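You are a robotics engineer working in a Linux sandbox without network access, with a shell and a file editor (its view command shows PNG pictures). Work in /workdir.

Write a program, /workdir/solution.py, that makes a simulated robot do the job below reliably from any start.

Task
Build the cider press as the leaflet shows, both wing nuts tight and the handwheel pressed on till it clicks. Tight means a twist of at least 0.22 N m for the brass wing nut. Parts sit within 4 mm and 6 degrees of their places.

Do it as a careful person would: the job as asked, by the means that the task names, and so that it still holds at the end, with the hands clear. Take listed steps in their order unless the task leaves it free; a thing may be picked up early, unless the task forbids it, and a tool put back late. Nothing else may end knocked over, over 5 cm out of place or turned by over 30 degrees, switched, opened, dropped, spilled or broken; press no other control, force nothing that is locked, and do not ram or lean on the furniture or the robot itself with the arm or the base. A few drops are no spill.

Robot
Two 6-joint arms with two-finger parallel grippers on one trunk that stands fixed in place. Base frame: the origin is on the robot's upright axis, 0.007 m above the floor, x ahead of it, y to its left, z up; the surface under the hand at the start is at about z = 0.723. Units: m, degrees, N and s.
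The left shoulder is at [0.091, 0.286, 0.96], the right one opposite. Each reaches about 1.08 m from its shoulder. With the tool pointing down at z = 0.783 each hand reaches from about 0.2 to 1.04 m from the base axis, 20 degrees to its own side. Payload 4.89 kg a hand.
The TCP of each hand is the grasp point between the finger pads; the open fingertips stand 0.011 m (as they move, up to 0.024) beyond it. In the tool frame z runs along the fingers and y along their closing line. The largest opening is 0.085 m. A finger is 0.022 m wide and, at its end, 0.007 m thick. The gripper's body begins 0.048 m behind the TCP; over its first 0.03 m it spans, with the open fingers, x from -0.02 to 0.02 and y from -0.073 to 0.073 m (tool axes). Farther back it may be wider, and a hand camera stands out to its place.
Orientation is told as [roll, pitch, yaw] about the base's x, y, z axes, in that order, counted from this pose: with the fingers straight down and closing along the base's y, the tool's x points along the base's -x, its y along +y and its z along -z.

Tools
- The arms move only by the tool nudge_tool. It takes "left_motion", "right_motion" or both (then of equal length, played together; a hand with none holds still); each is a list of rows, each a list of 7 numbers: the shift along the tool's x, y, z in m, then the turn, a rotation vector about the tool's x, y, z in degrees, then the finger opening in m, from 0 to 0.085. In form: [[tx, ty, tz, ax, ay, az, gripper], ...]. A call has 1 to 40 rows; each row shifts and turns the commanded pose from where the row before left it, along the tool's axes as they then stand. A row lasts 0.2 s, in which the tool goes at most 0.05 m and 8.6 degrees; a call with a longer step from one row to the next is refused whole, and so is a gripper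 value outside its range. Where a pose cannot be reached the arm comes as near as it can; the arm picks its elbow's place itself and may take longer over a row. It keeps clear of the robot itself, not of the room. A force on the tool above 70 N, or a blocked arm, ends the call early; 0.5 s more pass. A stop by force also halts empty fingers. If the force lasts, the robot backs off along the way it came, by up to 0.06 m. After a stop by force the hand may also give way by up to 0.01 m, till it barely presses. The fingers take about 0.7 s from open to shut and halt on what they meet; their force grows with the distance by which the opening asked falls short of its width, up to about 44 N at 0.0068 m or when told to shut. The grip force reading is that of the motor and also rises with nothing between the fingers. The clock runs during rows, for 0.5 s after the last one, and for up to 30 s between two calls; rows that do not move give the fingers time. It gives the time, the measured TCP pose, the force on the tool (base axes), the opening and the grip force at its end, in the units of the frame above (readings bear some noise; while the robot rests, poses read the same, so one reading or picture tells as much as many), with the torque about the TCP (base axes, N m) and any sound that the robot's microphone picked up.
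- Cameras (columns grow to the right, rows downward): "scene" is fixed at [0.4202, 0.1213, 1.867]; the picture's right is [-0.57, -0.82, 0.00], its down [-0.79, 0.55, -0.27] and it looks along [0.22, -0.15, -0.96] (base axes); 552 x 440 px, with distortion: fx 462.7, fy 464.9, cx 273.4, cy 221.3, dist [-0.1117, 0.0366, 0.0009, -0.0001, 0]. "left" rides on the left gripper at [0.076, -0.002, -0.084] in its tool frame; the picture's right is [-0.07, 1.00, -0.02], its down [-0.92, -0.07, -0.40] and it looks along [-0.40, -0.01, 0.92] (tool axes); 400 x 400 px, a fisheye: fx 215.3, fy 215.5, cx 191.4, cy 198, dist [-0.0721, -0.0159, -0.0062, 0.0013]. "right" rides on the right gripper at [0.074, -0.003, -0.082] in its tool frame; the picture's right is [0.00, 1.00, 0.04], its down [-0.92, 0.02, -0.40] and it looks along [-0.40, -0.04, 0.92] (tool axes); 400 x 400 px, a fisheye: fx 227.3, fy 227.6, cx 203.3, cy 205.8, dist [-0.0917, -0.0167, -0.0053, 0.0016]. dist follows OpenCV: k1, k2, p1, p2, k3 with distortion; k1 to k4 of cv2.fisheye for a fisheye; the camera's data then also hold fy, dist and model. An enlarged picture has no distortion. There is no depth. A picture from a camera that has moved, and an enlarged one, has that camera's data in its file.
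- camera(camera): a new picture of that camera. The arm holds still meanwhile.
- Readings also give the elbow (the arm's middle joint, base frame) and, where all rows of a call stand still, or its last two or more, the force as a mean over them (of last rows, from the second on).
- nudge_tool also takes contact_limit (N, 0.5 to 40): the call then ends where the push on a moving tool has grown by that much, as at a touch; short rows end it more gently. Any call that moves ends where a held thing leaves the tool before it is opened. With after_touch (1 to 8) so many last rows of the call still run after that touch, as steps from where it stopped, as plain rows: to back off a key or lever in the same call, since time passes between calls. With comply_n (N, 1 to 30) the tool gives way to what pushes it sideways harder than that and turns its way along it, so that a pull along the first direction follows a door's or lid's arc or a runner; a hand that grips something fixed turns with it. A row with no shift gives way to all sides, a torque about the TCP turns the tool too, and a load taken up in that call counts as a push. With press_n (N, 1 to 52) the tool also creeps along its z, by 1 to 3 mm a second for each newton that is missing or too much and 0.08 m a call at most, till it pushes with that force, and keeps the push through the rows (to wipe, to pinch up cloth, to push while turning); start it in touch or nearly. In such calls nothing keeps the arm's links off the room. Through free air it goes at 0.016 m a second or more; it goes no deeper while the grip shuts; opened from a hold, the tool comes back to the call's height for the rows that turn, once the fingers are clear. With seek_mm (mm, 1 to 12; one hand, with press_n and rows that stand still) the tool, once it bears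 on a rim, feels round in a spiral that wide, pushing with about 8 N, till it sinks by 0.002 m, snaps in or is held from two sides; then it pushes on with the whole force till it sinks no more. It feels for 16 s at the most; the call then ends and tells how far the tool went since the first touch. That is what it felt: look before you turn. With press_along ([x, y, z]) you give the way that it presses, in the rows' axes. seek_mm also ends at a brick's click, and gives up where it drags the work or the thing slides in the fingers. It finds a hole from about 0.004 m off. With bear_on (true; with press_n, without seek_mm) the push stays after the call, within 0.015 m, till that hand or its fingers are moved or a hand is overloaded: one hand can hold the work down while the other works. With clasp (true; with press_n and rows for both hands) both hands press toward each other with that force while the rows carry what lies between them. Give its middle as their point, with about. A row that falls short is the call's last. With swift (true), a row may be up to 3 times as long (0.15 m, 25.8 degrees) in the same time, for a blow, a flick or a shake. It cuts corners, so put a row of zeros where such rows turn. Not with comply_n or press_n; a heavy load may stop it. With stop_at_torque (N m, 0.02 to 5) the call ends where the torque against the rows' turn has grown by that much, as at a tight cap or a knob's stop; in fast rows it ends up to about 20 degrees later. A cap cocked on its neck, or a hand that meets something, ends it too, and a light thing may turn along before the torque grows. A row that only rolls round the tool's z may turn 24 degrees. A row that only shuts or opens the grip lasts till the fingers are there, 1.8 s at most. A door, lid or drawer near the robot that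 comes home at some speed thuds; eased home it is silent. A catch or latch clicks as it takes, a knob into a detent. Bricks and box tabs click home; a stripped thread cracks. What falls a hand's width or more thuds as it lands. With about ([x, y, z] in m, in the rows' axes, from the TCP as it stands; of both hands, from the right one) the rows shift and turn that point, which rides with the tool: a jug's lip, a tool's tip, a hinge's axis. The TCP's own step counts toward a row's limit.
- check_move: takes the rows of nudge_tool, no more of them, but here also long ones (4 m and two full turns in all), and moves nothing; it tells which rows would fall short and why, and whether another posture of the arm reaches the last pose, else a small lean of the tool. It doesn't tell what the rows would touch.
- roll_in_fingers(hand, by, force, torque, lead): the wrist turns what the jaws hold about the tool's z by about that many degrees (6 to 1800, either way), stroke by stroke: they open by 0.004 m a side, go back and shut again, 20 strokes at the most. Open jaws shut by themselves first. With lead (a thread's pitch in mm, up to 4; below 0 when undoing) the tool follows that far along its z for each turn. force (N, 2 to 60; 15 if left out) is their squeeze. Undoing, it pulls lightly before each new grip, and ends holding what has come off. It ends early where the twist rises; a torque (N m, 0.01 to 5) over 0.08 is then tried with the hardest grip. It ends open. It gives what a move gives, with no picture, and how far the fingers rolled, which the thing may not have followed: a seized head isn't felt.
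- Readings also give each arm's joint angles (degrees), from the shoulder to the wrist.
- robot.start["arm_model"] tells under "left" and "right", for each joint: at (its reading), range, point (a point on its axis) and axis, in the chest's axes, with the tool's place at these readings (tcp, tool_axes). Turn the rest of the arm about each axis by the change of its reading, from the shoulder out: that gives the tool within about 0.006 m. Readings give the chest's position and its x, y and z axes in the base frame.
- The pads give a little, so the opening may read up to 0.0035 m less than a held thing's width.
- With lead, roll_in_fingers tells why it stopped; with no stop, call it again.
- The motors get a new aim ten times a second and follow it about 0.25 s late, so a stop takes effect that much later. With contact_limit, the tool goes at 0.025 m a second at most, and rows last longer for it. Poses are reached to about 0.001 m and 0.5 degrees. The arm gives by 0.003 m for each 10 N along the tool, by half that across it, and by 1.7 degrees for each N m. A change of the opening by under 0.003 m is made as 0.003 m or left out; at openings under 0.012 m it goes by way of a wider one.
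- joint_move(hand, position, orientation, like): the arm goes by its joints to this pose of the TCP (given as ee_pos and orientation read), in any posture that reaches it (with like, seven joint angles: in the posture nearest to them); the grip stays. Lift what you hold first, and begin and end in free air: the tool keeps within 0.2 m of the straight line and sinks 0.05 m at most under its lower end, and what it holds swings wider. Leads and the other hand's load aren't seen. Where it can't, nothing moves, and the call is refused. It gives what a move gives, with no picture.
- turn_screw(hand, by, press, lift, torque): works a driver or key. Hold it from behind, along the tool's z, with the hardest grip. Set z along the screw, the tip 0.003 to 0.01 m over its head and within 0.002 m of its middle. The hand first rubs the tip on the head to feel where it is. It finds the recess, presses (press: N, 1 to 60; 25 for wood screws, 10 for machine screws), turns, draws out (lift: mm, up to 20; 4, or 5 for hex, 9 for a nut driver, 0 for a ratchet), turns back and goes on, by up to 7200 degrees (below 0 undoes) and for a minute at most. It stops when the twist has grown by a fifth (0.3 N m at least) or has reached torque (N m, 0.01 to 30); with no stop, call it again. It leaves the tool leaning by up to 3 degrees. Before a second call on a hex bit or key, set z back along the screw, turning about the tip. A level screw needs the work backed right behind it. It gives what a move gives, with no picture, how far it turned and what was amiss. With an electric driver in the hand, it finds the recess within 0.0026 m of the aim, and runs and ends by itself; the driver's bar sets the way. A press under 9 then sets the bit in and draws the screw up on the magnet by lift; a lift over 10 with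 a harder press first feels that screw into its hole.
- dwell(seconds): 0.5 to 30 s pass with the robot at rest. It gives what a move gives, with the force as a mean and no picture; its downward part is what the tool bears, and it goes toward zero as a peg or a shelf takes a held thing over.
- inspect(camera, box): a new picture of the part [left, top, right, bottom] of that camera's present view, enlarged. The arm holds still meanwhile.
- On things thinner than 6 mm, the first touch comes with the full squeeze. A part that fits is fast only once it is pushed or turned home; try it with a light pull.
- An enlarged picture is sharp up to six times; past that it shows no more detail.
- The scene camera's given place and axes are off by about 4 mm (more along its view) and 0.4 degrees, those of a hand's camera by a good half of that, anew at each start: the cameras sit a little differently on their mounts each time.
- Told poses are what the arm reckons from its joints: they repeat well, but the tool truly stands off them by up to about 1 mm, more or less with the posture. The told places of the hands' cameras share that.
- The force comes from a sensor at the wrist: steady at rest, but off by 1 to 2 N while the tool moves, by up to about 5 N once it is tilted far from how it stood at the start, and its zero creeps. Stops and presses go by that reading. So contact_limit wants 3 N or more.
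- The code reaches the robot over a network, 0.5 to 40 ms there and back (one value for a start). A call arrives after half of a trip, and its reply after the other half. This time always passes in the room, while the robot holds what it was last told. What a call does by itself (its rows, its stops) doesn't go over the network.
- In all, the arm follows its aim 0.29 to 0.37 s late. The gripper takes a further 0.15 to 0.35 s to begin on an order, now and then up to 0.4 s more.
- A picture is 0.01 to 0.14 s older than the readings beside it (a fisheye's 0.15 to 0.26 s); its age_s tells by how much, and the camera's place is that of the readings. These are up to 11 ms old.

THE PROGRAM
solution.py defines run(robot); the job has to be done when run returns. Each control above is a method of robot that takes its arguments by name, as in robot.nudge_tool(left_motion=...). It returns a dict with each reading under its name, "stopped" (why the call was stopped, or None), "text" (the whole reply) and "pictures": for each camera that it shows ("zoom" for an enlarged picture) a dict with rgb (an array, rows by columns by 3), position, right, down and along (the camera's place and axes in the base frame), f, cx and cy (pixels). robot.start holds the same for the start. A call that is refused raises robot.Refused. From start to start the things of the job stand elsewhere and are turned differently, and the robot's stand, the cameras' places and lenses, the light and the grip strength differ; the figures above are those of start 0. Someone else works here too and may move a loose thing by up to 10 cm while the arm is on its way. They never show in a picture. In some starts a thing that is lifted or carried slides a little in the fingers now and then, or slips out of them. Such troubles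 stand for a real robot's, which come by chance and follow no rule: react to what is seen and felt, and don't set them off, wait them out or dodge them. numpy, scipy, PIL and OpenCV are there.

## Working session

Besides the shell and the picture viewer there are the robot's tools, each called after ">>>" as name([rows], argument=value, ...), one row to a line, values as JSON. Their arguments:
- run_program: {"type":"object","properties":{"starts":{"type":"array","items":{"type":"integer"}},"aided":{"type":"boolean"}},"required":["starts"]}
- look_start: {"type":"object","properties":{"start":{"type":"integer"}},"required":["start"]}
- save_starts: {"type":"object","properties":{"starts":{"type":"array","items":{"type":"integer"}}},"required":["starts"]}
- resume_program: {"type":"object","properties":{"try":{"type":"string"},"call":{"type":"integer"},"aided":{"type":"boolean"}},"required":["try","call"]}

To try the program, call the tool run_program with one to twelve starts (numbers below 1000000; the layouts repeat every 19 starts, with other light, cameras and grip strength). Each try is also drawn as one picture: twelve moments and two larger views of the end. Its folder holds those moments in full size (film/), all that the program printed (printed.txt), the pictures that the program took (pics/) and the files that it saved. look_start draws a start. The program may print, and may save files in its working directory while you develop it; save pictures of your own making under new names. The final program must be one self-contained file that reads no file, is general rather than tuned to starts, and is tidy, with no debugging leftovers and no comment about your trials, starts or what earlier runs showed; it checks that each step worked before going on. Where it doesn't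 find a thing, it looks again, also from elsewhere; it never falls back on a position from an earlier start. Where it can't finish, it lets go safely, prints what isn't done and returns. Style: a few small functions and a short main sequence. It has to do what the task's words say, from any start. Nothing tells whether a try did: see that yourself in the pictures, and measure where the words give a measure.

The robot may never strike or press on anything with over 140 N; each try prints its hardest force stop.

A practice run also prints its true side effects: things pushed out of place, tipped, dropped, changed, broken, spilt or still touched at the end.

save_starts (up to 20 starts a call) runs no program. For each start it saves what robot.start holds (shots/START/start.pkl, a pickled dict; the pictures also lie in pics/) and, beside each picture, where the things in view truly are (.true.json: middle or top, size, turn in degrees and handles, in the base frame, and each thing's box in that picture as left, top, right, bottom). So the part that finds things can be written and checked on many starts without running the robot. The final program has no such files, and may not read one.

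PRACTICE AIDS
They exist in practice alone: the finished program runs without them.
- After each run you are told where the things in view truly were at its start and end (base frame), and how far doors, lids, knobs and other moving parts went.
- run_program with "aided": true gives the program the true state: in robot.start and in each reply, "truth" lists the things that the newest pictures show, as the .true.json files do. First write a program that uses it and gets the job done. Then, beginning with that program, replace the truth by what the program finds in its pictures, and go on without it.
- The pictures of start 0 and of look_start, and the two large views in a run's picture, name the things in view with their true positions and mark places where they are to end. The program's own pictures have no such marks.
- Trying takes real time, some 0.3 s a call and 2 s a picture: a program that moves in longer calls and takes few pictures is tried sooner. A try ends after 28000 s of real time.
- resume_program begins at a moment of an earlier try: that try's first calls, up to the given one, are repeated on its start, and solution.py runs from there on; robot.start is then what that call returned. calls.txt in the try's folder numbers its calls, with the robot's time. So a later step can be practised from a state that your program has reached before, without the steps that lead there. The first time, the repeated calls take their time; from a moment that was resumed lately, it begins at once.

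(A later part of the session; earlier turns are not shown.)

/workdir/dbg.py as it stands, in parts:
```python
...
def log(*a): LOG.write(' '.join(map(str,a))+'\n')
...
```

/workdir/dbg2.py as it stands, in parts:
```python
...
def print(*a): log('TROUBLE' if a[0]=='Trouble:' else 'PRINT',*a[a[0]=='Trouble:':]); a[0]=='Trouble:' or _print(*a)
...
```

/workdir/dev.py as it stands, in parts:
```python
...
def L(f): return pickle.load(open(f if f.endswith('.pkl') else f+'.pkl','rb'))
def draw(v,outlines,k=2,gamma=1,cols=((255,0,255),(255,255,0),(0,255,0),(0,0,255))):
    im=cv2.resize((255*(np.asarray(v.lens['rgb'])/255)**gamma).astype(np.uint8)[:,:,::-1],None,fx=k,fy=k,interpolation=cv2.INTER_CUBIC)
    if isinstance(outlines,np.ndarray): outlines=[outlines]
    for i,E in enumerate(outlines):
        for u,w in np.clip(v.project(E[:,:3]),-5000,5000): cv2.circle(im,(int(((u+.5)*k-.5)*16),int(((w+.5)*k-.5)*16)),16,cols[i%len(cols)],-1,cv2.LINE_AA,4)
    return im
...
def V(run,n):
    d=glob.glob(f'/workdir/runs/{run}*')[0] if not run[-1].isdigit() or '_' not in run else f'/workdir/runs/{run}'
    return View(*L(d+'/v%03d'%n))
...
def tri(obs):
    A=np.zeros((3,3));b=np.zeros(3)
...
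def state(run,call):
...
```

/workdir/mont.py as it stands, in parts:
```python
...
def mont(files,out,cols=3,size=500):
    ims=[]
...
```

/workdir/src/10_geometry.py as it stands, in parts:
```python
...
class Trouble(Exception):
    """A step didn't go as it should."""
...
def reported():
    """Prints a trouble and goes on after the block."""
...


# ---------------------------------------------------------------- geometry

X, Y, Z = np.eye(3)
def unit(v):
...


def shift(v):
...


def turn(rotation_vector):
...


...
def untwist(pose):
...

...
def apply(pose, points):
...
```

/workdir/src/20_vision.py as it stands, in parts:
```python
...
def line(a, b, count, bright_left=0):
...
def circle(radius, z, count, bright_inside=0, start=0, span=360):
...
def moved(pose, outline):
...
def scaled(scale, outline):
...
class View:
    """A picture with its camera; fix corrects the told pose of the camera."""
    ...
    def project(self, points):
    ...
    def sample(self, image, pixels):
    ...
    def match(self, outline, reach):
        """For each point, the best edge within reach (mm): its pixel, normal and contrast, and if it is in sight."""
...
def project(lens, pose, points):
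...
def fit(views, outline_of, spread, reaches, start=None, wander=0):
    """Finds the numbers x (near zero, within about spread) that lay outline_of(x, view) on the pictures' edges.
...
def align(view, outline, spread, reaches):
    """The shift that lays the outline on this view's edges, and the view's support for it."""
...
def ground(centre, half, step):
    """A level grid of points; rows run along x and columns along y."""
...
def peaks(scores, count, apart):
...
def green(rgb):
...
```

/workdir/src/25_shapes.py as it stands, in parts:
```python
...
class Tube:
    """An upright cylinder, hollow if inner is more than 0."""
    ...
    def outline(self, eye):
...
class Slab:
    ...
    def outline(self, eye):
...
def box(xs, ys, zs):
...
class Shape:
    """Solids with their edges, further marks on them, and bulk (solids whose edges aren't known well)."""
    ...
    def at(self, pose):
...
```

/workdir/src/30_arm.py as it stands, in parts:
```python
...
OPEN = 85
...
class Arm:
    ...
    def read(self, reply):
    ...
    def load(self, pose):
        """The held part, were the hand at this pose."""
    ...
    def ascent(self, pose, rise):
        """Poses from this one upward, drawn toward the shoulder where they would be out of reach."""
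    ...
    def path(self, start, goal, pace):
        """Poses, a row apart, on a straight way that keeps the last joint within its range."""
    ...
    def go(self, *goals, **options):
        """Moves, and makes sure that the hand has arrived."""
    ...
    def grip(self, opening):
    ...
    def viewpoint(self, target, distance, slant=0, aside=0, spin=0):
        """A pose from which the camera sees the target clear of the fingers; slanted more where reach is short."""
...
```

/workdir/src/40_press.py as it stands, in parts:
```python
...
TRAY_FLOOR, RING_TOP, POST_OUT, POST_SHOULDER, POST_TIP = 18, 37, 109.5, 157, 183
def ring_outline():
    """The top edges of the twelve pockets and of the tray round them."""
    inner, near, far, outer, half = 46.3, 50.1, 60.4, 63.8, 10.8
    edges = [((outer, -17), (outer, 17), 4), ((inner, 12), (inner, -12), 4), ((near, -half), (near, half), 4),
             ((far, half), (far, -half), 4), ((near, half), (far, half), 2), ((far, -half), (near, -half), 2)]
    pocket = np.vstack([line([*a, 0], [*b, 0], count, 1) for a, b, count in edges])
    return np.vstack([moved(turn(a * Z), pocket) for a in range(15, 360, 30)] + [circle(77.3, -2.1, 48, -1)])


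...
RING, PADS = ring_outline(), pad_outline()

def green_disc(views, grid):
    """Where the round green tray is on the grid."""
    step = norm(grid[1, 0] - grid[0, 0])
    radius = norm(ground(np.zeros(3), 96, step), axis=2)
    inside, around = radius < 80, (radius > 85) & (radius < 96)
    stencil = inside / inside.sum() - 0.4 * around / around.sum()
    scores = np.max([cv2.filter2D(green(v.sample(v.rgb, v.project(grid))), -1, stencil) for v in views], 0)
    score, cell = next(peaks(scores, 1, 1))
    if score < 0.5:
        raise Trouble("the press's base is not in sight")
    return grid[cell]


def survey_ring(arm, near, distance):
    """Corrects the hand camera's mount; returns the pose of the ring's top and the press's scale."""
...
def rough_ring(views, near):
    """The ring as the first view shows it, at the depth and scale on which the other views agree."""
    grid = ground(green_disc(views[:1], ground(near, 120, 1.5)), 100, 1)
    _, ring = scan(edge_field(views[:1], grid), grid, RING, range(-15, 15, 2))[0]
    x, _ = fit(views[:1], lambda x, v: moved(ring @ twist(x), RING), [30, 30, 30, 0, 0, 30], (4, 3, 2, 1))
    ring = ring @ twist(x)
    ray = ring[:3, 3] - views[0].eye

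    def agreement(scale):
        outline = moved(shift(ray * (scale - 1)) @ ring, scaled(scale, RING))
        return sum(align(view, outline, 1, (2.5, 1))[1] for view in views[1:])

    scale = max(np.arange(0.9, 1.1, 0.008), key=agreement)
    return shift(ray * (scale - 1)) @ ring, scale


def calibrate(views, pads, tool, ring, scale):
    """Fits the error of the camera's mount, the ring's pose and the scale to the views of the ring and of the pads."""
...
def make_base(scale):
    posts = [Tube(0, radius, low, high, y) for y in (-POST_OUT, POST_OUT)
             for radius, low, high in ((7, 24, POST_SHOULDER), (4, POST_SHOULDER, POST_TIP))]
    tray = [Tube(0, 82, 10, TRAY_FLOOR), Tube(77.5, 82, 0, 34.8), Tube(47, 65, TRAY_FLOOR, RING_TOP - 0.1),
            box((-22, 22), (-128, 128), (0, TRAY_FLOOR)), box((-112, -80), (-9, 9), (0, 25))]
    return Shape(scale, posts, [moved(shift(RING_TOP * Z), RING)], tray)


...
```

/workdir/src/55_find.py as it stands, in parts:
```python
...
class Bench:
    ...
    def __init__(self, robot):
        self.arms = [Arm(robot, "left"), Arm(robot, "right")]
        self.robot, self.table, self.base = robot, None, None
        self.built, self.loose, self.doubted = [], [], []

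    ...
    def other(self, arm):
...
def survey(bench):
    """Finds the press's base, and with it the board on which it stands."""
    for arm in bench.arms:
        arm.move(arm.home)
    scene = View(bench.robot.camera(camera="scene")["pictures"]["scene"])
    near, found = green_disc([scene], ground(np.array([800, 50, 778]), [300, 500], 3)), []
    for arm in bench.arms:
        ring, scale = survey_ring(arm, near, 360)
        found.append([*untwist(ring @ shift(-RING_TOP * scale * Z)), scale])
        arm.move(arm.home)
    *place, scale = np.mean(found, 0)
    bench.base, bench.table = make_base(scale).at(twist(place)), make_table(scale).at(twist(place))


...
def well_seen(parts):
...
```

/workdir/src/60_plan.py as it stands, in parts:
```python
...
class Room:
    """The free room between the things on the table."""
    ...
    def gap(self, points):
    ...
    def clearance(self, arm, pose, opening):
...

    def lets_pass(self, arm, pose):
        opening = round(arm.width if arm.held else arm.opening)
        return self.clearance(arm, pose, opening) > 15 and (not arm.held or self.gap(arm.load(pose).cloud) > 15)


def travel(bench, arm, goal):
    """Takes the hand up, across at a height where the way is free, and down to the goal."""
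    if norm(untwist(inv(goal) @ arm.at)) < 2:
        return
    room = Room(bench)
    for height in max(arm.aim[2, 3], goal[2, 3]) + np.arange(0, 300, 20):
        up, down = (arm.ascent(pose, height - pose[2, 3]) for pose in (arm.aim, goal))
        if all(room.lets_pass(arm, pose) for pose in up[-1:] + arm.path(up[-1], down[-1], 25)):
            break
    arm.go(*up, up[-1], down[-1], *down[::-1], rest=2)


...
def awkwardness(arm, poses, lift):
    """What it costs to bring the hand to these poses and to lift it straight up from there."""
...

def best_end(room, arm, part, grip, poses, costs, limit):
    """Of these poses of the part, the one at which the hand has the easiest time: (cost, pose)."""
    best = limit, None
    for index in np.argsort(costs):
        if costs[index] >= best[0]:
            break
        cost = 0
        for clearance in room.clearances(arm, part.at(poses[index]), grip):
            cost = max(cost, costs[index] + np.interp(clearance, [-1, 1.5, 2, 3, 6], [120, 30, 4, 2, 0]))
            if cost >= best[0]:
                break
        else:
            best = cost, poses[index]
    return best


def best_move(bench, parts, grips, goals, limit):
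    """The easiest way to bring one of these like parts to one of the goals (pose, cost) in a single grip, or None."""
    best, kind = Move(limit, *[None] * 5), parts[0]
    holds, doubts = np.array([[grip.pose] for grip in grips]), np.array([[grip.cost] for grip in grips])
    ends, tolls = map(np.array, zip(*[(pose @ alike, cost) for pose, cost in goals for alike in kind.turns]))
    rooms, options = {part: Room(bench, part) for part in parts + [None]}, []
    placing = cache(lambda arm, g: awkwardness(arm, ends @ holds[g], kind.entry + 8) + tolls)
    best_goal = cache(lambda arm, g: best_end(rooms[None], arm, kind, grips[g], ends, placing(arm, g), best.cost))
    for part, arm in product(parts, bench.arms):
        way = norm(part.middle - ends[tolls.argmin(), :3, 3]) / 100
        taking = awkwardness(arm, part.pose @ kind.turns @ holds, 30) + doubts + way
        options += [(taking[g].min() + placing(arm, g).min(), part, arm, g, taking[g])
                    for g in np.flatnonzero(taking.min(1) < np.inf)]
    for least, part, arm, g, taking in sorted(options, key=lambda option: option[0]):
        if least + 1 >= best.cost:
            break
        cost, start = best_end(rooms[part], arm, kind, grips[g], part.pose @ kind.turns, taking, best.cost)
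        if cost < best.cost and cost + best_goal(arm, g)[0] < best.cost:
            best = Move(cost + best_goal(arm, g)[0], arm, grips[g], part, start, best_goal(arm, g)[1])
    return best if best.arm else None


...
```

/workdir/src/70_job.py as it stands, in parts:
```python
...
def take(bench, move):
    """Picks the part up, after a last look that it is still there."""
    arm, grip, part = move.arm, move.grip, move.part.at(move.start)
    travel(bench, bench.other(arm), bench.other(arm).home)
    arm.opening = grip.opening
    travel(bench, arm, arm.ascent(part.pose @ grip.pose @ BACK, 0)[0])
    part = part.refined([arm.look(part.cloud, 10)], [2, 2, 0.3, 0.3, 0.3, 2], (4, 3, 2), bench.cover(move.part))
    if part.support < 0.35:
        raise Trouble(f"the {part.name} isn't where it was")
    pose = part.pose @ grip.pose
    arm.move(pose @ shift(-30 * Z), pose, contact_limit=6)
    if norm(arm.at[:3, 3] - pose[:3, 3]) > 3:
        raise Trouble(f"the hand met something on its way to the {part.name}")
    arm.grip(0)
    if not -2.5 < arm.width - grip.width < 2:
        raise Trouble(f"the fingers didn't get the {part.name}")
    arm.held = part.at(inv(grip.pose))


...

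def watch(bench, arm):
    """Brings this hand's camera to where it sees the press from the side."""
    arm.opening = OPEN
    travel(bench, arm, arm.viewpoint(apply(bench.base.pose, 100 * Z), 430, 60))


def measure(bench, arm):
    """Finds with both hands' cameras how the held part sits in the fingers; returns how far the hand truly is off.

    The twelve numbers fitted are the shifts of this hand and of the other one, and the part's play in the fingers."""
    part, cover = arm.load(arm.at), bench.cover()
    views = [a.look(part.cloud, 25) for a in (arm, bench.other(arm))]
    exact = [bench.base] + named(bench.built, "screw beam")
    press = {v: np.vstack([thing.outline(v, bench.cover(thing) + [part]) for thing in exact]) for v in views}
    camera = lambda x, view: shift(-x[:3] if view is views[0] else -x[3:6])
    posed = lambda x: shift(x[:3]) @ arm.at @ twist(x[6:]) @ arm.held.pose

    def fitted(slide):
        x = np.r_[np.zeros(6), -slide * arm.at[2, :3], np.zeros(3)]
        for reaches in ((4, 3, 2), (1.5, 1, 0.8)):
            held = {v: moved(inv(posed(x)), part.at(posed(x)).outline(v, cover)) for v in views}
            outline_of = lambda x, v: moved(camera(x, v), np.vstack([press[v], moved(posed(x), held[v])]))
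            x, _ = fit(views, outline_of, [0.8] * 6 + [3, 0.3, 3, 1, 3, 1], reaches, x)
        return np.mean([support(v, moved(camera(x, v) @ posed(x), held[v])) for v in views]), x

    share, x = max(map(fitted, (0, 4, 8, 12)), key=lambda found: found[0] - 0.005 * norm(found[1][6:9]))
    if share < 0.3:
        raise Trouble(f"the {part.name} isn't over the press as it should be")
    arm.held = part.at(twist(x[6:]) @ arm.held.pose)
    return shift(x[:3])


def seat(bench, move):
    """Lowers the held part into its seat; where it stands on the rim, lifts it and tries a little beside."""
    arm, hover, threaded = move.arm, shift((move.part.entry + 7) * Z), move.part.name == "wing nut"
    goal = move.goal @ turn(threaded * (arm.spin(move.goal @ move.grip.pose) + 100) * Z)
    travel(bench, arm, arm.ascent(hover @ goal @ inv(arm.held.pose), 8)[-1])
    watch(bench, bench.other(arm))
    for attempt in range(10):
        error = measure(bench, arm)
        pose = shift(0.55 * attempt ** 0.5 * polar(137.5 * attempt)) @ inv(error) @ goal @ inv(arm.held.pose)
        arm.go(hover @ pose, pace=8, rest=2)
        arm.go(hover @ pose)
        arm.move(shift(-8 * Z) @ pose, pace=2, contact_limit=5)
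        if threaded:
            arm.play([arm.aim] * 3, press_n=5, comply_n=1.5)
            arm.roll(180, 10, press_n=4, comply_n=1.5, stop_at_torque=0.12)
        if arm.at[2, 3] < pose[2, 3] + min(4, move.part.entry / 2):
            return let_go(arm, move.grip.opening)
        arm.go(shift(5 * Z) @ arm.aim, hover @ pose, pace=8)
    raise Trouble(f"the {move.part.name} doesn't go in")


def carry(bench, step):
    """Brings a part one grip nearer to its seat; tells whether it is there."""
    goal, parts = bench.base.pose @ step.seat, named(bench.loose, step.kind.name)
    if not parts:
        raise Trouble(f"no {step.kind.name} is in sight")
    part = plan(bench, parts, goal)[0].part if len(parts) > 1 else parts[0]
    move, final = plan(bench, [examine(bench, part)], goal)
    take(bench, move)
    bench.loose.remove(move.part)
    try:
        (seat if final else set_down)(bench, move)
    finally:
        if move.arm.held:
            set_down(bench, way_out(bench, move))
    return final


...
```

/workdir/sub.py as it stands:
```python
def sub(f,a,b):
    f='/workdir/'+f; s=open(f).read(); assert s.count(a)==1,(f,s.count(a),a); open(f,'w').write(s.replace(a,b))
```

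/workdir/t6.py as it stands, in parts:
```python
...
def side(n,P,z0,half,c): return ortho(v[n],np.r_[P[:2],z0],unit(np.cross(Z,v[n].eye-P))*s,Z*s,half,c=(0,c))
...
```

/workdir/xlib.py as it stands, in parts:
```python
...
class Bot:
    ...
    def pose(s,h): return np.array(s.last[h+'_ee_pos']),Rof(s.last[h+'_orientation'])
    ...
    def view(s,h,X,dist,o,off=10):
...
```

```bash
cd /workdir && export OMP_NUM_THREADS=1; python3 - <<'E'
from sub import sub
sub('src/10_geometry.py','''# ---------------------------------------------------------------- geometry
''','''def one_way_or_another(action, *ways):
    """Tries the action in these ways till one meets no trouble."""
    for way in ways[:-1]:
        with reported():
            return action(way)
    return action(ways[-1])


# ---------------------------------------------------------------- geometry
''')
sub('src/55_find.py','''    scene = View(bench.robot.camera(camera="scene")["pictures"]["scene"])
    near, found = green_disc([scene], ground(np.array([800, 50, 778]), [300, 500], 3)), []
    for arm in bench.arms:
        ring, scale = survey_ring(arm, near, 360)
''','''    within_reach, found = ground(np.array([800, 50, 778]), [300, 500], 3), []
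    picture = lambda camera: View(bench.robot.camera(camera=camera)["pictures"][camera])
    near = one_way_or_another(lambda camera: green_disc(picture(camera), within_reach), "scene", "left", "right")
    for arm in bench.arms:
        ring, scale = one_way_or_another(lambda distance: survey_ring(arm, near, distance), 360, 310, 400)
''')
sub('src/40_press.py','def green_disc(views, grid):','def green_disc(view, grid):')
sub('src/40_press.py','''    scores = np.max([cv2.filter2D(green(v.sample(v.rgb, v.project(grid))), -1, stencil) for v in views], 0)
    score, cell = next(peaks(scores, 1, 1))
''','''    score, cell = next(peaks(cv2.filter2D(green(view.sample(view.rgb, view.project(grid))), -1, stencil), 1, 1))
''')
sub('src/40_press.py','green_disc(views[:1], ','green_disc(views[0], ')
sub('src/55_find.py','self.built, self.loose, self.doubted = [], [], []','self.built, self.loose, self.doubted, self.missed = [], [], [], []')
# planning
sub('src/60_plan.py','''    def lets_pass(self, arm, pose):
        opening = round(arm.width if arm.held else arm.opening)
        return self.clearance(arm, pose, opening) > 15 and (not arm.held or self.gap(arm.load(pose).cloud) > 15)


def travel(bench, arm, goal):
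    """Takes the hand up, across at a height where the way is free, and down to the goal."""
    if norm(untwist(inv(goal) @ arm.at)) < 2:
        return
    room = Room(bench)
    for height in max(arm.aim[2, 3], goal[2, 3]) + np.arange(0, 300, 20):
        up, down = (arm.ascent(pose, height - pose[2, 3]) for pose in (arm.aim, goal))
        if all(room.lets_pass(arm, pose) for pose in up[-1:] + arm.path(up[-1], down[-1], 25)):
            break
    arm.go(*up, up[-1], down[-1], *down[::-1], rest=2)
''','''    def lets_pass(self, arm, pose, margin):
        if arm.held and self.gap(arm.load(pose).cloud) < margin:
            return False
        return self.clearance(arm, pose, round(arm.width if arm.held else arm.opening)) > margin

    def route(self, arm, goal, margin):
        """The ways up from the hand and from the goal, to the least height at which the way between them is free."""
        for height in max(arm.aim[2, 3], goal[2, 3]) + np.arange(0, 300, 20):
            up, down = (arm.ascent(pose, height - pose[2, 3]) for pose in (arm.aim, goal))
            if all(self.lets_pass(arm, pose, margin) for pose in up[-1:] + arm.path(up[-1], down[-1], 1.6 * margin)):
                break
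        return up, down


def travel(bench, arm, goal):
    """Takes the hand up, across and down to the goal."""
    if norm(untwist(inv(goal) @ arm.at)) > 2:
        up, down = Room(bench).route(arm, goal, 15)
        arm.go(*up, up[-1], down[-1], *down[::-1], rest=2)


def leave_edge(bench, arm):
    """Carries a part that stood near the table's front edge to the middle of the board, no higher than need be."""
    way = 60 - apply(inv(bench.table.pose), arm.load(arm.aim).middle)[0]
    if way > 20:
        up, down = Room(bench).route(arm, shift(way * bench.table.pose[:3, 0] + 25 * Z) @ arm.aim, 8)
        arm.go(*up, up[-1], up[-1], down[-1], pace=30)
''')
sub('src/60_plan.py','''        way = norm(part.middle - ends[tolls.argmin(), :3, 3]) / 100
        taking = awkwardness(arm, part.pose @ kind.turns @ holds, 30) + doubts + way
''','''        poses, way = part.pose @ kind.turns @ holds, norm(part.middle - ends[tolls.argmin(), :3, 3])
        in_front = min(max(other.middle[0] for other in parts) - part.middle[0], 150)
        taking = awkwardness(arm, poses, 30) + doubts + 12 * misses(bench, poses) + way / 100 + in_front / 15
''')
sub('src/60_plan.py','''def best_end(''','''def misses(bench, poses):
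    """How often a grip has failed at about each of these poses."""
    return sum((abs(abs(inv(missed) @ poses) - np.eye(4)) < [0.3, 0.3, 0.3, 5]).all((-1, -2)) for missed in bench.missed)


def best_end(''')
sub('src/70_job.py','''    if norm(arm.at[:3, 3] - pose[:3, 3]) > 3:
        raise Trouble(f"the hand met something on its way to the {part.name}")
    arm.grip(0)
    if not -2.5 < arm.width - grip.width < 2:
''','''    if norm(arm.at[:3, 3] - pose[:3, 3]) < 3:
        arm.grip(0)
    if not -2.5 < arm.width - grip.width < 2:
        bench.missed.append(pose)
''')
sub('src/70_job.py','''def watch(bench, arm):
    """Brings this hand's camera to where it sees the press from the side."""
    arm.opening = OPEN
    travel(bench, arm, arm.viewpoint(apply(bench.base.pose, 100 * Z), 430, 60))
''','''def lookout(bench, arm, swing=0):
    """A pose from which this hand's camera sees the press from the side, swung outward round it by so much."""
    middle = apply(bench.base.pose, 100 * Z)
    return shift(middle) @ turn(-arm.side * swing * Z) @ shift(-middle) @ arm.viewpoint(middle, 430, 60)


def watch(bench, arm, pose):
    arm.opening = OPEN
    travel(bench, arm, pose)
''')
sub('src/70_job.py','''    def fitted(slide):
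        x = np.r_[np.zeros(6), -slide * arm.at[2, :3], np.zeros(3)]
''','''    def fitted(slide, tilt):
        x = np.r_[np.zeros(6), -slide * arm.at[2, :3], tilt * Y]
''')
sub('src/70_job.py','''    share, x = max(map(fitted, (0, 4, 8, 12)), key=lambda found: found[0] - 0.005 * norm(found[1][6:9]))
''','''    fits = map(fitted, (0, 4, 8, 12, 1, 1), (0, 0, 0, 0, 4, -4))
    share, x = max(fits, key=lambda found: found[0] - 0.005 * norm(found[1][6:9]) - 0.03 * norm(found[1][9:]))
''')
sub('src/70_job.py','''    watch(bench, bench.other(arm))
    for attempt in range(10):
        error = measure(bench, arm)
''','''    lookouts = [lookout(bench, bench.other(arm), swing) for swing in (0, 50, 25)]
    lookouts.sort(key=lambda pose: -min(abs(pose[:3, 2] @ arm.at[:3, 1]), 0.5))
    for attempt in range(10):
        watch(bench, bench.other(arm), lookouts[attempt // 2 % 3])
        error = measure(bench, arm)
''')
sub('src/70_job.py','''        watch(bench, arm)
''','''        watch(bench, arm, lookout(bench, arm))
''')
sub('src/70_job.py','''    if not parts:
        raise Trouble(f"no {step.kind.name} is in sight")
''','''    if not (parts := well_seen(parts) or parts):
        raise Trouble(f"no {step.kind.name} is in sight")
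''')
E
python3 t15.py 021_start101 122 130 188 | cut -c1-120; grep -h "base sup" runs/021_start10[23]/log.txt | awk '{printf "%s ",$3}'; cat t12.py
```

```text
    0.71 [ 0.2  0.6 -0.3  0.2 -0.4  0.6 -0.8  0.2 -0.3  0.1  0.7  0.3]
    0.73 [ 0.2  0.6 -0.3  0.2 -0.5  0.6 -0.7  0.2 -0.3  0.1  0.7  0.3]
    0.80 [ 0.2  0.5 -0.   0.2 -0.4  0.6  0.2 -0.1 -0.4  0.   3.5 -0.3]
    0.49 [ 0.1  0.5 -0.3  0.3 -0.4  0.6  1.8 -0.   2.8  0.1  1.7 -0.3]
    0.73 [ 0.2  0.6 -0.2  0.2 -0.4  0.6 -0.8  0.2 -0.3  0.1  0.8  0.3]
    0.71 [ 0.2  0.6 -0.2  0.2 -0.5  0.6 -0.7  0.2 -0.3  0.1  0.7  0.3]
122 [721.09 -79.83 878.05] obs [ 353.  -46. -168.] foot in tool [ 0.36  0.09 92.07]
    0.70 [ 0.3  0.3  0.2  0.2 -0.4  0.5 -0.8  0.  -0.3 -0.2 -0.5 -0.3]
    0.66 [ 0.2  0.2  0.2  0.3 -0.4  0.5  1.  -0.1 -1.4 -0.3  1.7 -0.5]
    0.42 [ 0.2  0.3 -0.1  0.3 -0.4  0.6  1.3 -0.   2.5 -0.   0.6 -0.5]
    0.69 [ 0.3  0.3  0.1  0.2 -0.5  0.5 -0.6 -0.  -0.4 -0.2 -0.4 -0.3]
    0.67 [ 0.2  0.2  0.1  0.3 -0.4  0.5  1.1 -0.1 -1.6 -0.3  1.7 -0.5]
    0.68 [ 0.3  0.4 -0.   0.2 -0.5  0.5 -1.   0.4 -0.7  0.1 -2.5  0.5]
130 [721.4  -79.21 870.26] obs [ 342.  -44. -197.] foot in tool [ 3.59  0.04 92.7 ]
    0.70 [ 0.2  0.5 -0.2  0.1 -0.5  0.7 -0.2  0.  -1.  -0.   0.5 -0.1]
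    0.71 [ 0.1  0.5 -0.3 -0.3 -0.3  0.1 -1.1  0.   0.1  0.   0.9 -0.1]
    0.52 [ 0.1  0.5 -0.1  0.3 -0.4  0.6  1.8 -0.   2.   0.   1.9 -0.3]
    0.55 [ 0.1  0.5 -0.1  0.3 -0.4  0.6  1.8 -0.   2.   0.1  1.9 -0.2]
    0.78 [ 0.2  0.5  0.2  0.2 -0.4  0.5  0.8 -0.1 -1.1 -0.   3.2 -0.2]
    0.60 [ 0.1  0.5 -0.1 -0.3 -0.1 -0.2  0.4  0.  -0.6 -0.   1.  -0.1]
188 [721.5  -79.46 876.92] obs [ 352.  -46. -172.] foot in tool [ 6.09 -0.05 91.13]
0.69 0.65 0.68 0.64 0.59 0.55 0.51 0.49 0.46 0.42 0.42 0.42 0.42 0.42 0.42 0.42 0.42 0.42 0.42 0.42 0.72 0.68 0.75 0.73 0.66 0.58 0.49 0.62 0.50 0.47 0.56 0.41 0.41 0.41 0.41 0.41 0.41 0.41 0.43 0.43 0.43 0.43 0.43 from t10 import *
exec(open('src/90_main.py').read())
class R: pass
def bench_of(s):
    B,sc,views,tr=load(s); r=R(); r.start=pickle.load(open('shots/0/start.pkl','rb')); b=Bench(r)
    b.base,b.table=make_base(sc).at(B),make_table(sc).at(B); steps=leaflet(b)
    import dev
    try: b.loose=[next(st.kind for st in steps if st.kind.name==n).at(p) for n,p in L(f'v/loose{s}')]
    except Exception:
        it=iter([views]+[[]]*20); dev.look_twice=lambda *a:next(it); t=time.time(); sweep(b,[st.kind for st in steps]); print('sweep %.0f s'%(time.time()-t),len(b.loose),[int(100*p.support) for p in b.loose[-4:]],[(int(100*p.support),apply(inv(B),p.middle).round(),90-angle(p.pose[:3,:3].T,Z).round()) for p in named(b.loose,'wing nut')])
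        pickle.dump([(p.name,p.pose) for p in b.loose],open(f'v/loose{s}.pkl','wb'))
    above = np.array([B @ shift(55 * polar(a) + 136 * Z) @ DOWN for a in range(0, 360, 10)])
    pull = min(np.min([a.stretch(above) for a in b.arms], 0).max() - STRETCH + 15, 38)
    if pull>12: b.base=b.base.at(B@shift(-pull*X))
    return b,steps
def desc(m): 
    a,c=m.start@m.grip.pose,m.goal@m.grip.pose
    return '%s%s c%.0f w%d t%.0f/%.0f'%(m.part.name[:2],m.arm.name[0].upper(),m.cost,m.grip.width,angle(a[:3,2],-Z),angle(c[:3,2],-Z))
if __name__=='__main__':
  for s in map(int,sys.argv[1:]):
    b,steps=bench_of(s); out=[]
    for st in steps:
        for k in range(4):
            t=time.time()
            try: m,final=plan(b,named(b.loose,st.kind.name),b.base.pose@st.seat)
            except (Trouble,IndexError) as e: out.append('FAIL '+str(e)); break
            out+=[] if m.cost<10 and final else [desc(m)+('' if final else ' REST')+(' %.0fs'%(time.time()-t) if time.time()-t>2 else '')]; b.loose.remove(m.part); (b.built if final else b.loose).append(m.part.at(frame(m.goal[:3,3],Z,m.goal[:3,0]) if angle(m.goal[:3,2],Z)<30 else m.goal))
            if final: break
    print(s,b.base.pose[:2,3].round(),' | '.join(out),flush=True)
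```

```bash
cd /workdir && export OMP_NUM_THREADS=1; grep "seated\|^STEP" runs/021_start102/log.txt | tail -14 | cut -c1-100; cat > t22.py <<'E'
from dev import *
ims=[]
for run,call,n in (('021_start102',340,124),('021_start102',470,166)):
    b=state(run,call); print(len(b.built))
    for k in (n,n+1):
        v=V(run,k); o=b.base.outline(v,b.built); d,s=align(v,o,1.5,(3,2,1)); v.pose[:3,3]-=d; print(k,d,s,len(o))
        f,nn,c,i=v.match(o,1); ok=(norm(f-v.project(o[:,:3]),axis=1)<0.8)&(c>0.012)
        ims.append(draw(v,[o[~ok],o[ok]],k=2,gamma=.7))
mont(ims,'v/m.png',2,800)
E
python3 t22.py
```

```text
STEP 13 oak stave call 356 real 905
  seated 131 oak s sup 0.76/0.25 [ 0.1  0.4 -0.   0.2 -0.1 -3. ]
STEP 14 steel top hoop call 377 real 959
  seated 138 steel sup 0.67/0.25 [-0.8 -0.2 -0.1 -0.   0.2  0. ]
STEP 15 screw beam call 398 real 1010
  seated 145 screw sup 0.67/0.25 [-0.9  0.2  0.7 -0.   0.  -0. ]
STEP 16 wing nut call 419 real 1065
STEP 16 wing nut call 432 real 1103
  seated 155 wing  sup 0.55/0.25 [ 0.1 -0.2  0.8  0.1  0.6  4.1]
STEP 17 wing nut call 529 real 1545
STEP 17 wing nut call 543 real 1584
  seated 166 wing  sup 0.48/0.25 [ 0.3 -0.3 -0.3  0.1  0.7 33.8]
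STEP 18 handwheel call 641 real 2050
  seated 178 handw sup 0.63/0.25 [ 0.4 -0.8  1.1  0.2  0.4 -0. ]
12
124 [ 0.15  0.35 -0.03] 0.36977936748354495 222
125 [ 1.09  0.06 -0.59] 0.3701908008959352 214
16
166 [ 0.07  0.82 -1.39] 0.3350198859563327 121
167 [ 0.06 -0.19 -1.15] 0.3356806195893157 115
```

View /workdir/v/m.png

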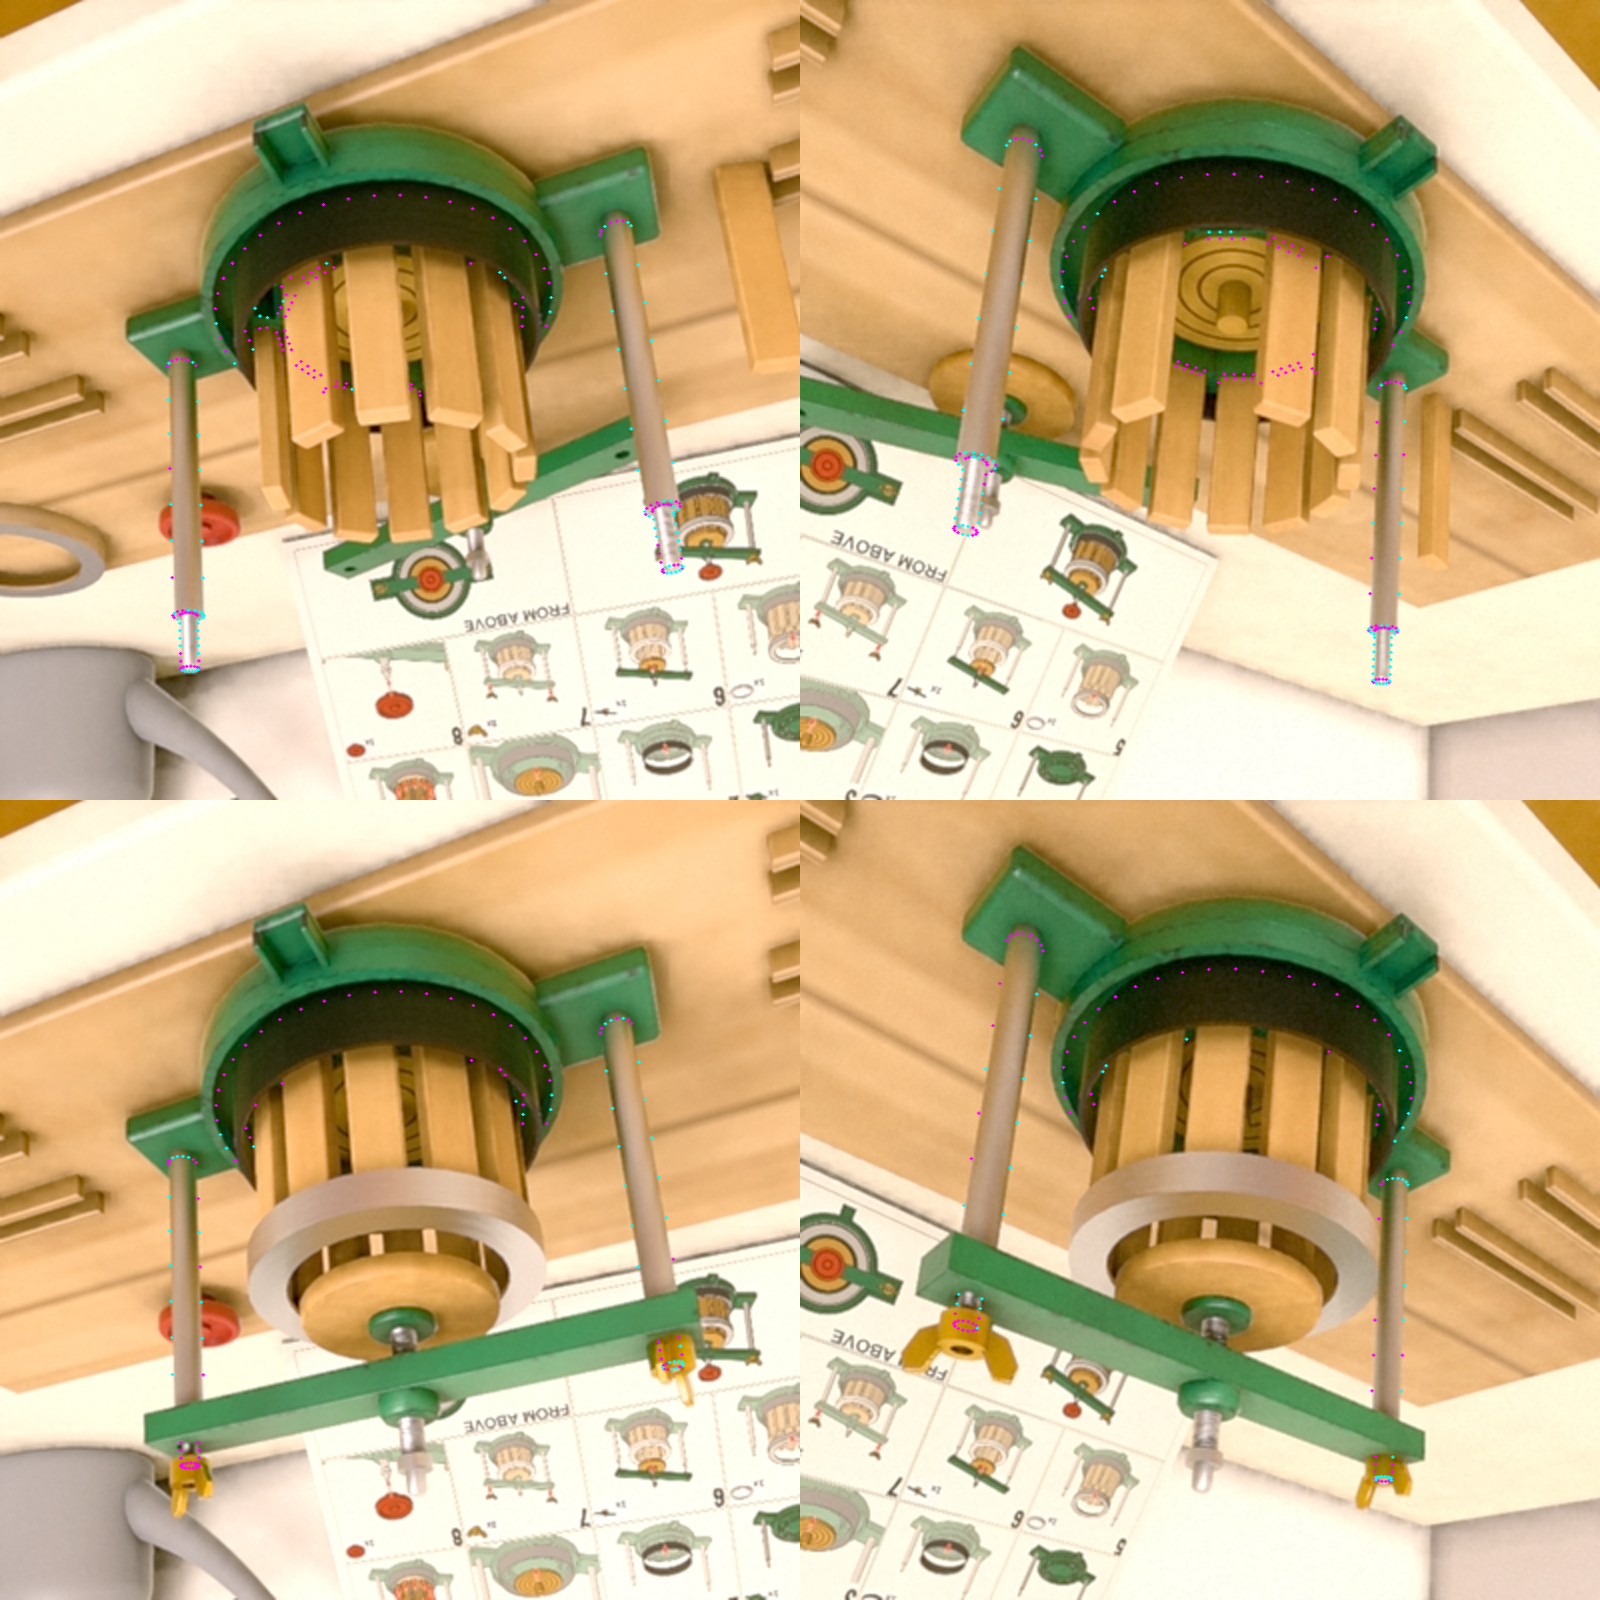

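```bash
cd /workdir && export OMP_NUM_THREADS=1; cat > t23.py <<'E'
from dev import *
ims=[]
for run in ('021_start102','021_start103','021_start101'):
    import re
    ns=[int(x) for x in re.findall(r'seated (\d+)',open(f'runs/{run}/log.txt').read())][:1]
    b=state(run,95); views=[]; S=b.base.scale
    for k in [ns[0],ns[0]+1,2,3,4,5,8,9,10,11]:
        v=V(run,k); cov=b.built[:1] if k>20 else []
        if k<20: v=View(v.lens,b.arms[k>6].fix)
        d,s=align(v,Shape(S,b.base.solids,[moved(shift(RING_TOP*Z),RING[:-48])],b.base.body[4:]).at(b.base.pose).outline(v,cov),1.5,(3,2,1)); v.pose[:3,3]-=d; views.append(v); v.cov=cov
    p0=np.array([77.5,82,29,0,22,128,18.])
    def shape(p): return Shape(S,[Tube(p[0],p[1],p[3],p[2]),box((-p[4],p[4]),(-p[5],p[5]),(0,p[6]))],[],[Tube(0,80,0,18.5),Tube(47,65,18,37)]+b.base.solids).at(b.base.pose)
    def raw(p): return np.vstack([circle(p[0],p[2],60),circle(p[1],p[2],60),circle(p[1],p[3],60)]+[line([s*p[4],t*80,z],[s*p[4],t*p[5],z],8) for s in (1,-1) for t in (1,-1) for z in (p[3],p[6])]+[line([-p[4],t*p[5],z],[p[4],t*p[5],z],8) for t in (1,-1) for z in (p[3],p[6])])
    x=np.zeros(7)
    for reaches in ((4,3,2),(2,1.5,1,1)):
        sh=shape(p0+x); keep={}
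        for v in views:
            e=moved(b.base.pose,scaled(S,raw(p0+x))); rays=e[:,None,:3]+np.r_[0.5:200:1][:,None]*unit(v.eye-e[:,None,:3]); keep[v]=np.min([t.gap(rays,0).min(1) for t in [sh]+v.cov],0)>=0
        of=lambda x,v:moved(b.base.pose,scaled(S,raw(p0+x)))[keep[v]]
        x,s=fit(views,of,[3]*7,reaches,x)
    print(p0+x,np.round(s,2))
    if not ims: ims=[draw(v,of(x,v),k=3,gamma=.7)[100:800] for v in views[:2]]+[draw(v,of(x,v),k=3,gamma=.7) for v in views[2:4]]
mont(ims,'v/m.png',2,900)
E
python3 t23.py
```

```text
[ 78.67  83.5   28.63   0.51  22.43 127.74  15.12] [0.85 0.7  0.15 0.22 0.18 0.09 0.2  0.21 0.19 0.13]
[ 78.78  83.58  28.58   6.4   22.62 127.99  15.  ] [0.81 0.82 0.85 0.86 0.96 0.91 0.86 0.87 0.88 0.92]
[ 78.69  83.56  28.44   3.69  22.31 128.1   14.5 ] [0.73 0.85 0.84 0.86 0.88 0.86 0.85 0.87 0.91 0.94]
```

View /workdir/v/m.png

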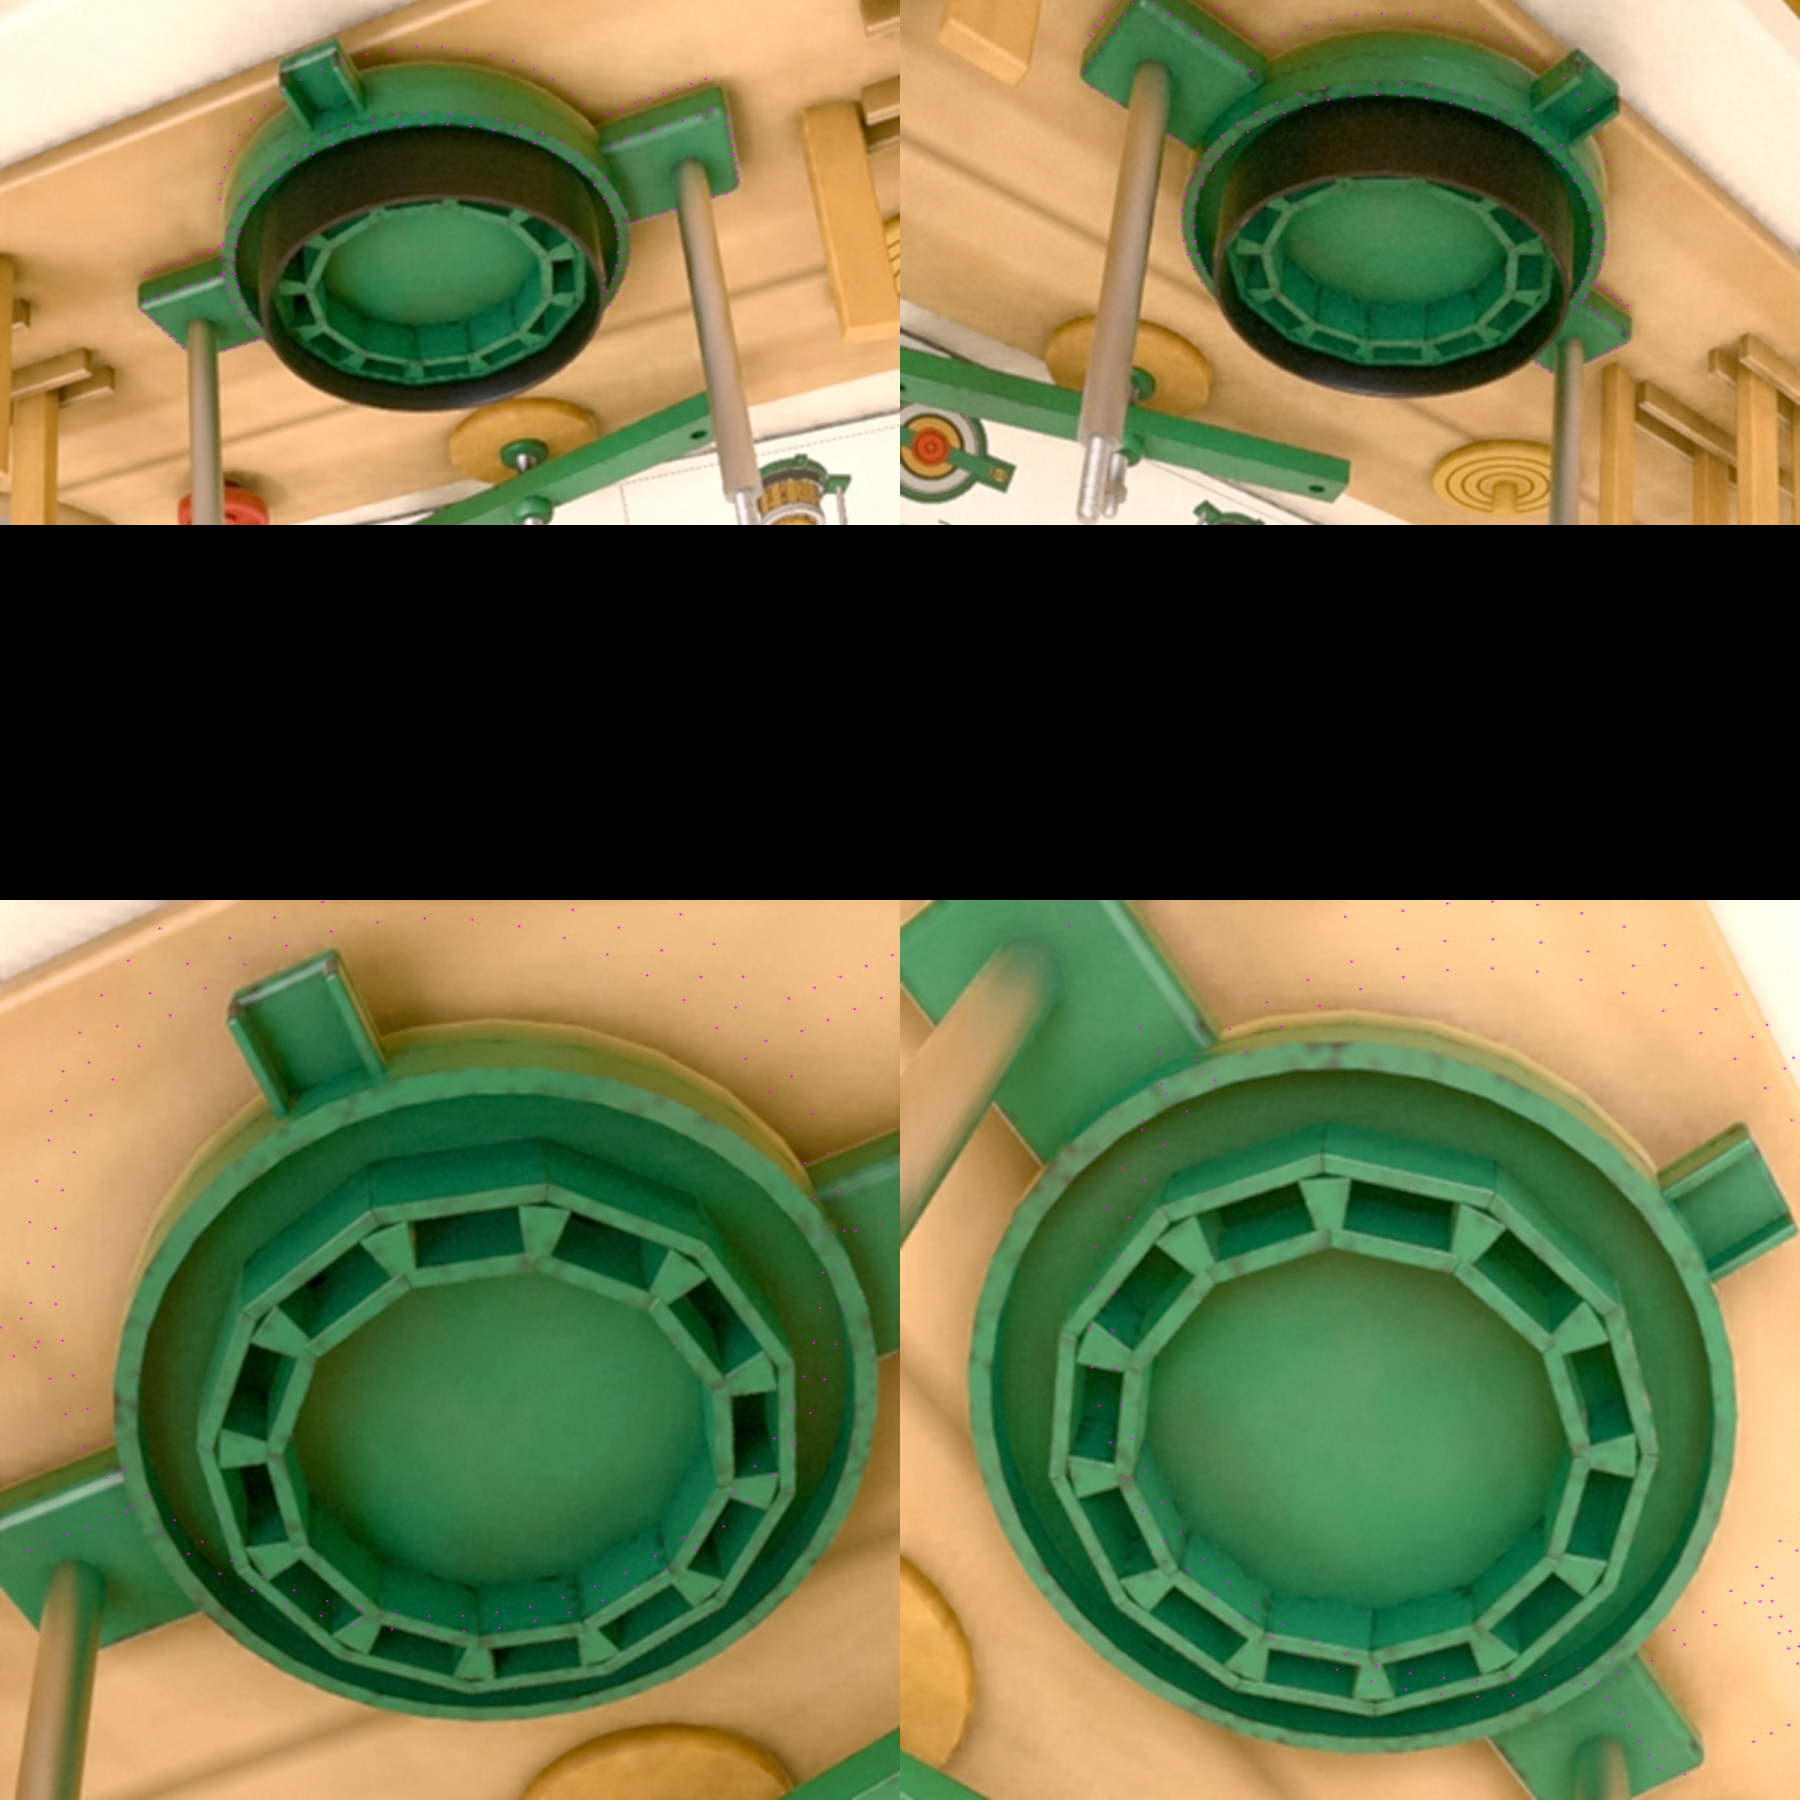

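```bash
cd /workdir && export OMP_NUM_THREADS=1; cat > t24.py <<'E'
from dev import *
for run in ('021_start101','021_start102','021_start103','019_start4','019_start10'):
    b=state('021_start101',60); out=[]
    for k in (0,6):
        views=[V(run,n+k) for n in (5,4,3,2)]; pads=V(run,6+k); a=state(run,60).arms[k>0]
        tool=pads.pose@inv(L(f'runs/{run}/v{6+k:03d}')[1])@inv(a.mount)
        near=tri([(v,199.5,199.5) for v in views])
        import dev; F=[]; f0=fit; dev.fit=lambda *a,**k:(F.append(f0(*a,**k)),F[-1])[1]
        fix,ring,scale=calibrate(views,pads,tool,*rough_ring(views,near)); dev.fit=f0
        print(run,untwist(ring)[[0,1,2,5]],'%.4f'%scale,np.round(F[-1][1],2))
E
python3 t24.py; python3 - <<'E'
from sub import sub
sub('src/40_press.py','[circle(77.3, -2.1, 48, -1)]','[circle(78.7, -8.4, 48, -1)]')
sub('src/40_press.py','''((7, 24, POST_SHOULDER), (4, POST_SHOULDER, POST_TIP))]
    tray = [Tube(0, 82, 10, TRAY_FLOOR), Tube(77.5, 82, 0, 34.8), Tube(47, 65, TRAY_FLOOR, RING_TOP - 0.1),
            box((-22, 22), (-128, 128), (0, TRAY_FLOOR)), box((-112, -80), (-9, 9), (0, 25))]
    return Shape(scale, posts, [moved(shift(RING_TOP * Z), RING)], tray)
''','''((7, 15, POST_SHOULDER), (4, POST_SHOULDER, POST_TIP))]
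    feet = [box((-22.4, 22.4), ys, (0.5, 15)) for ys in ((78, 128), (-128, -78))]
    tray = [Tube(0, 83.4, 6.5, TRAY_FLOOR), Tube(78.8, 83.4, TRAY_FLOOR, 28.5),
            Tube(47, 65, TRAY_FLOOR, RING_TOP - 0.1), box((-112, -80), (-13, 13), (8, 25))]
    return Shape(scale, posts + feet, [moved(shift(RING_TOP * Z), RING), circle(83.5, 28.6, 60)], tray)
''')
sub('src/70_job.py','lookouts[attempt // 2 % 3]','lookouts[attempt // 2 % 2]')
E
echo; python3 t24.py; python3 t22.py
```

```text
12
124 [ 0.49  0.27 -0.26] 0.6282335316613769 354
125 [-0.19 -0.42 -0.08] 0.5291643833882824 350
16
166 [ 0.54  0.29 -0.36] 0.7044125616442721 253
167 [-0.25 -0.07 -0.1 ] 0.5610882126484802 251Traceback (most recent call last):
  File "/workdir/t24.py", line 9, in <module>
    fix,ring,scale=calibrate(views,pads,tool,*rough_ring(views,near)); dev.fit=f0
                   ~~~~~~~~~^^^^^^^^^^^^^^^^^^^^^^^^^^^^^^^^^^^^^^^^^
  File "/workdir/src/40_press.py", line 86, in calibrate
    raise Trouble("the press's base can't be made out")
dev.Trouble: the press's base can't be made out
Traceback (most recent call last):
  File "/workdir/t24.py", line 9, in <module>
    fix,ring,scale=calibrate(views,pads,tool,*rough_ring(views,near)); dev.fit=f0
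                   ~~~~~~~~~^^^^^^^^^^^^^^^^^^^^^^^^^^^^^^^^^^^^^^^^^
  File "/workdir/src/40_press.py", line 86, in calibrate
    raise Trouble("the press's base can't be made out")
dev.Trouble: the press's base can't be made out
```

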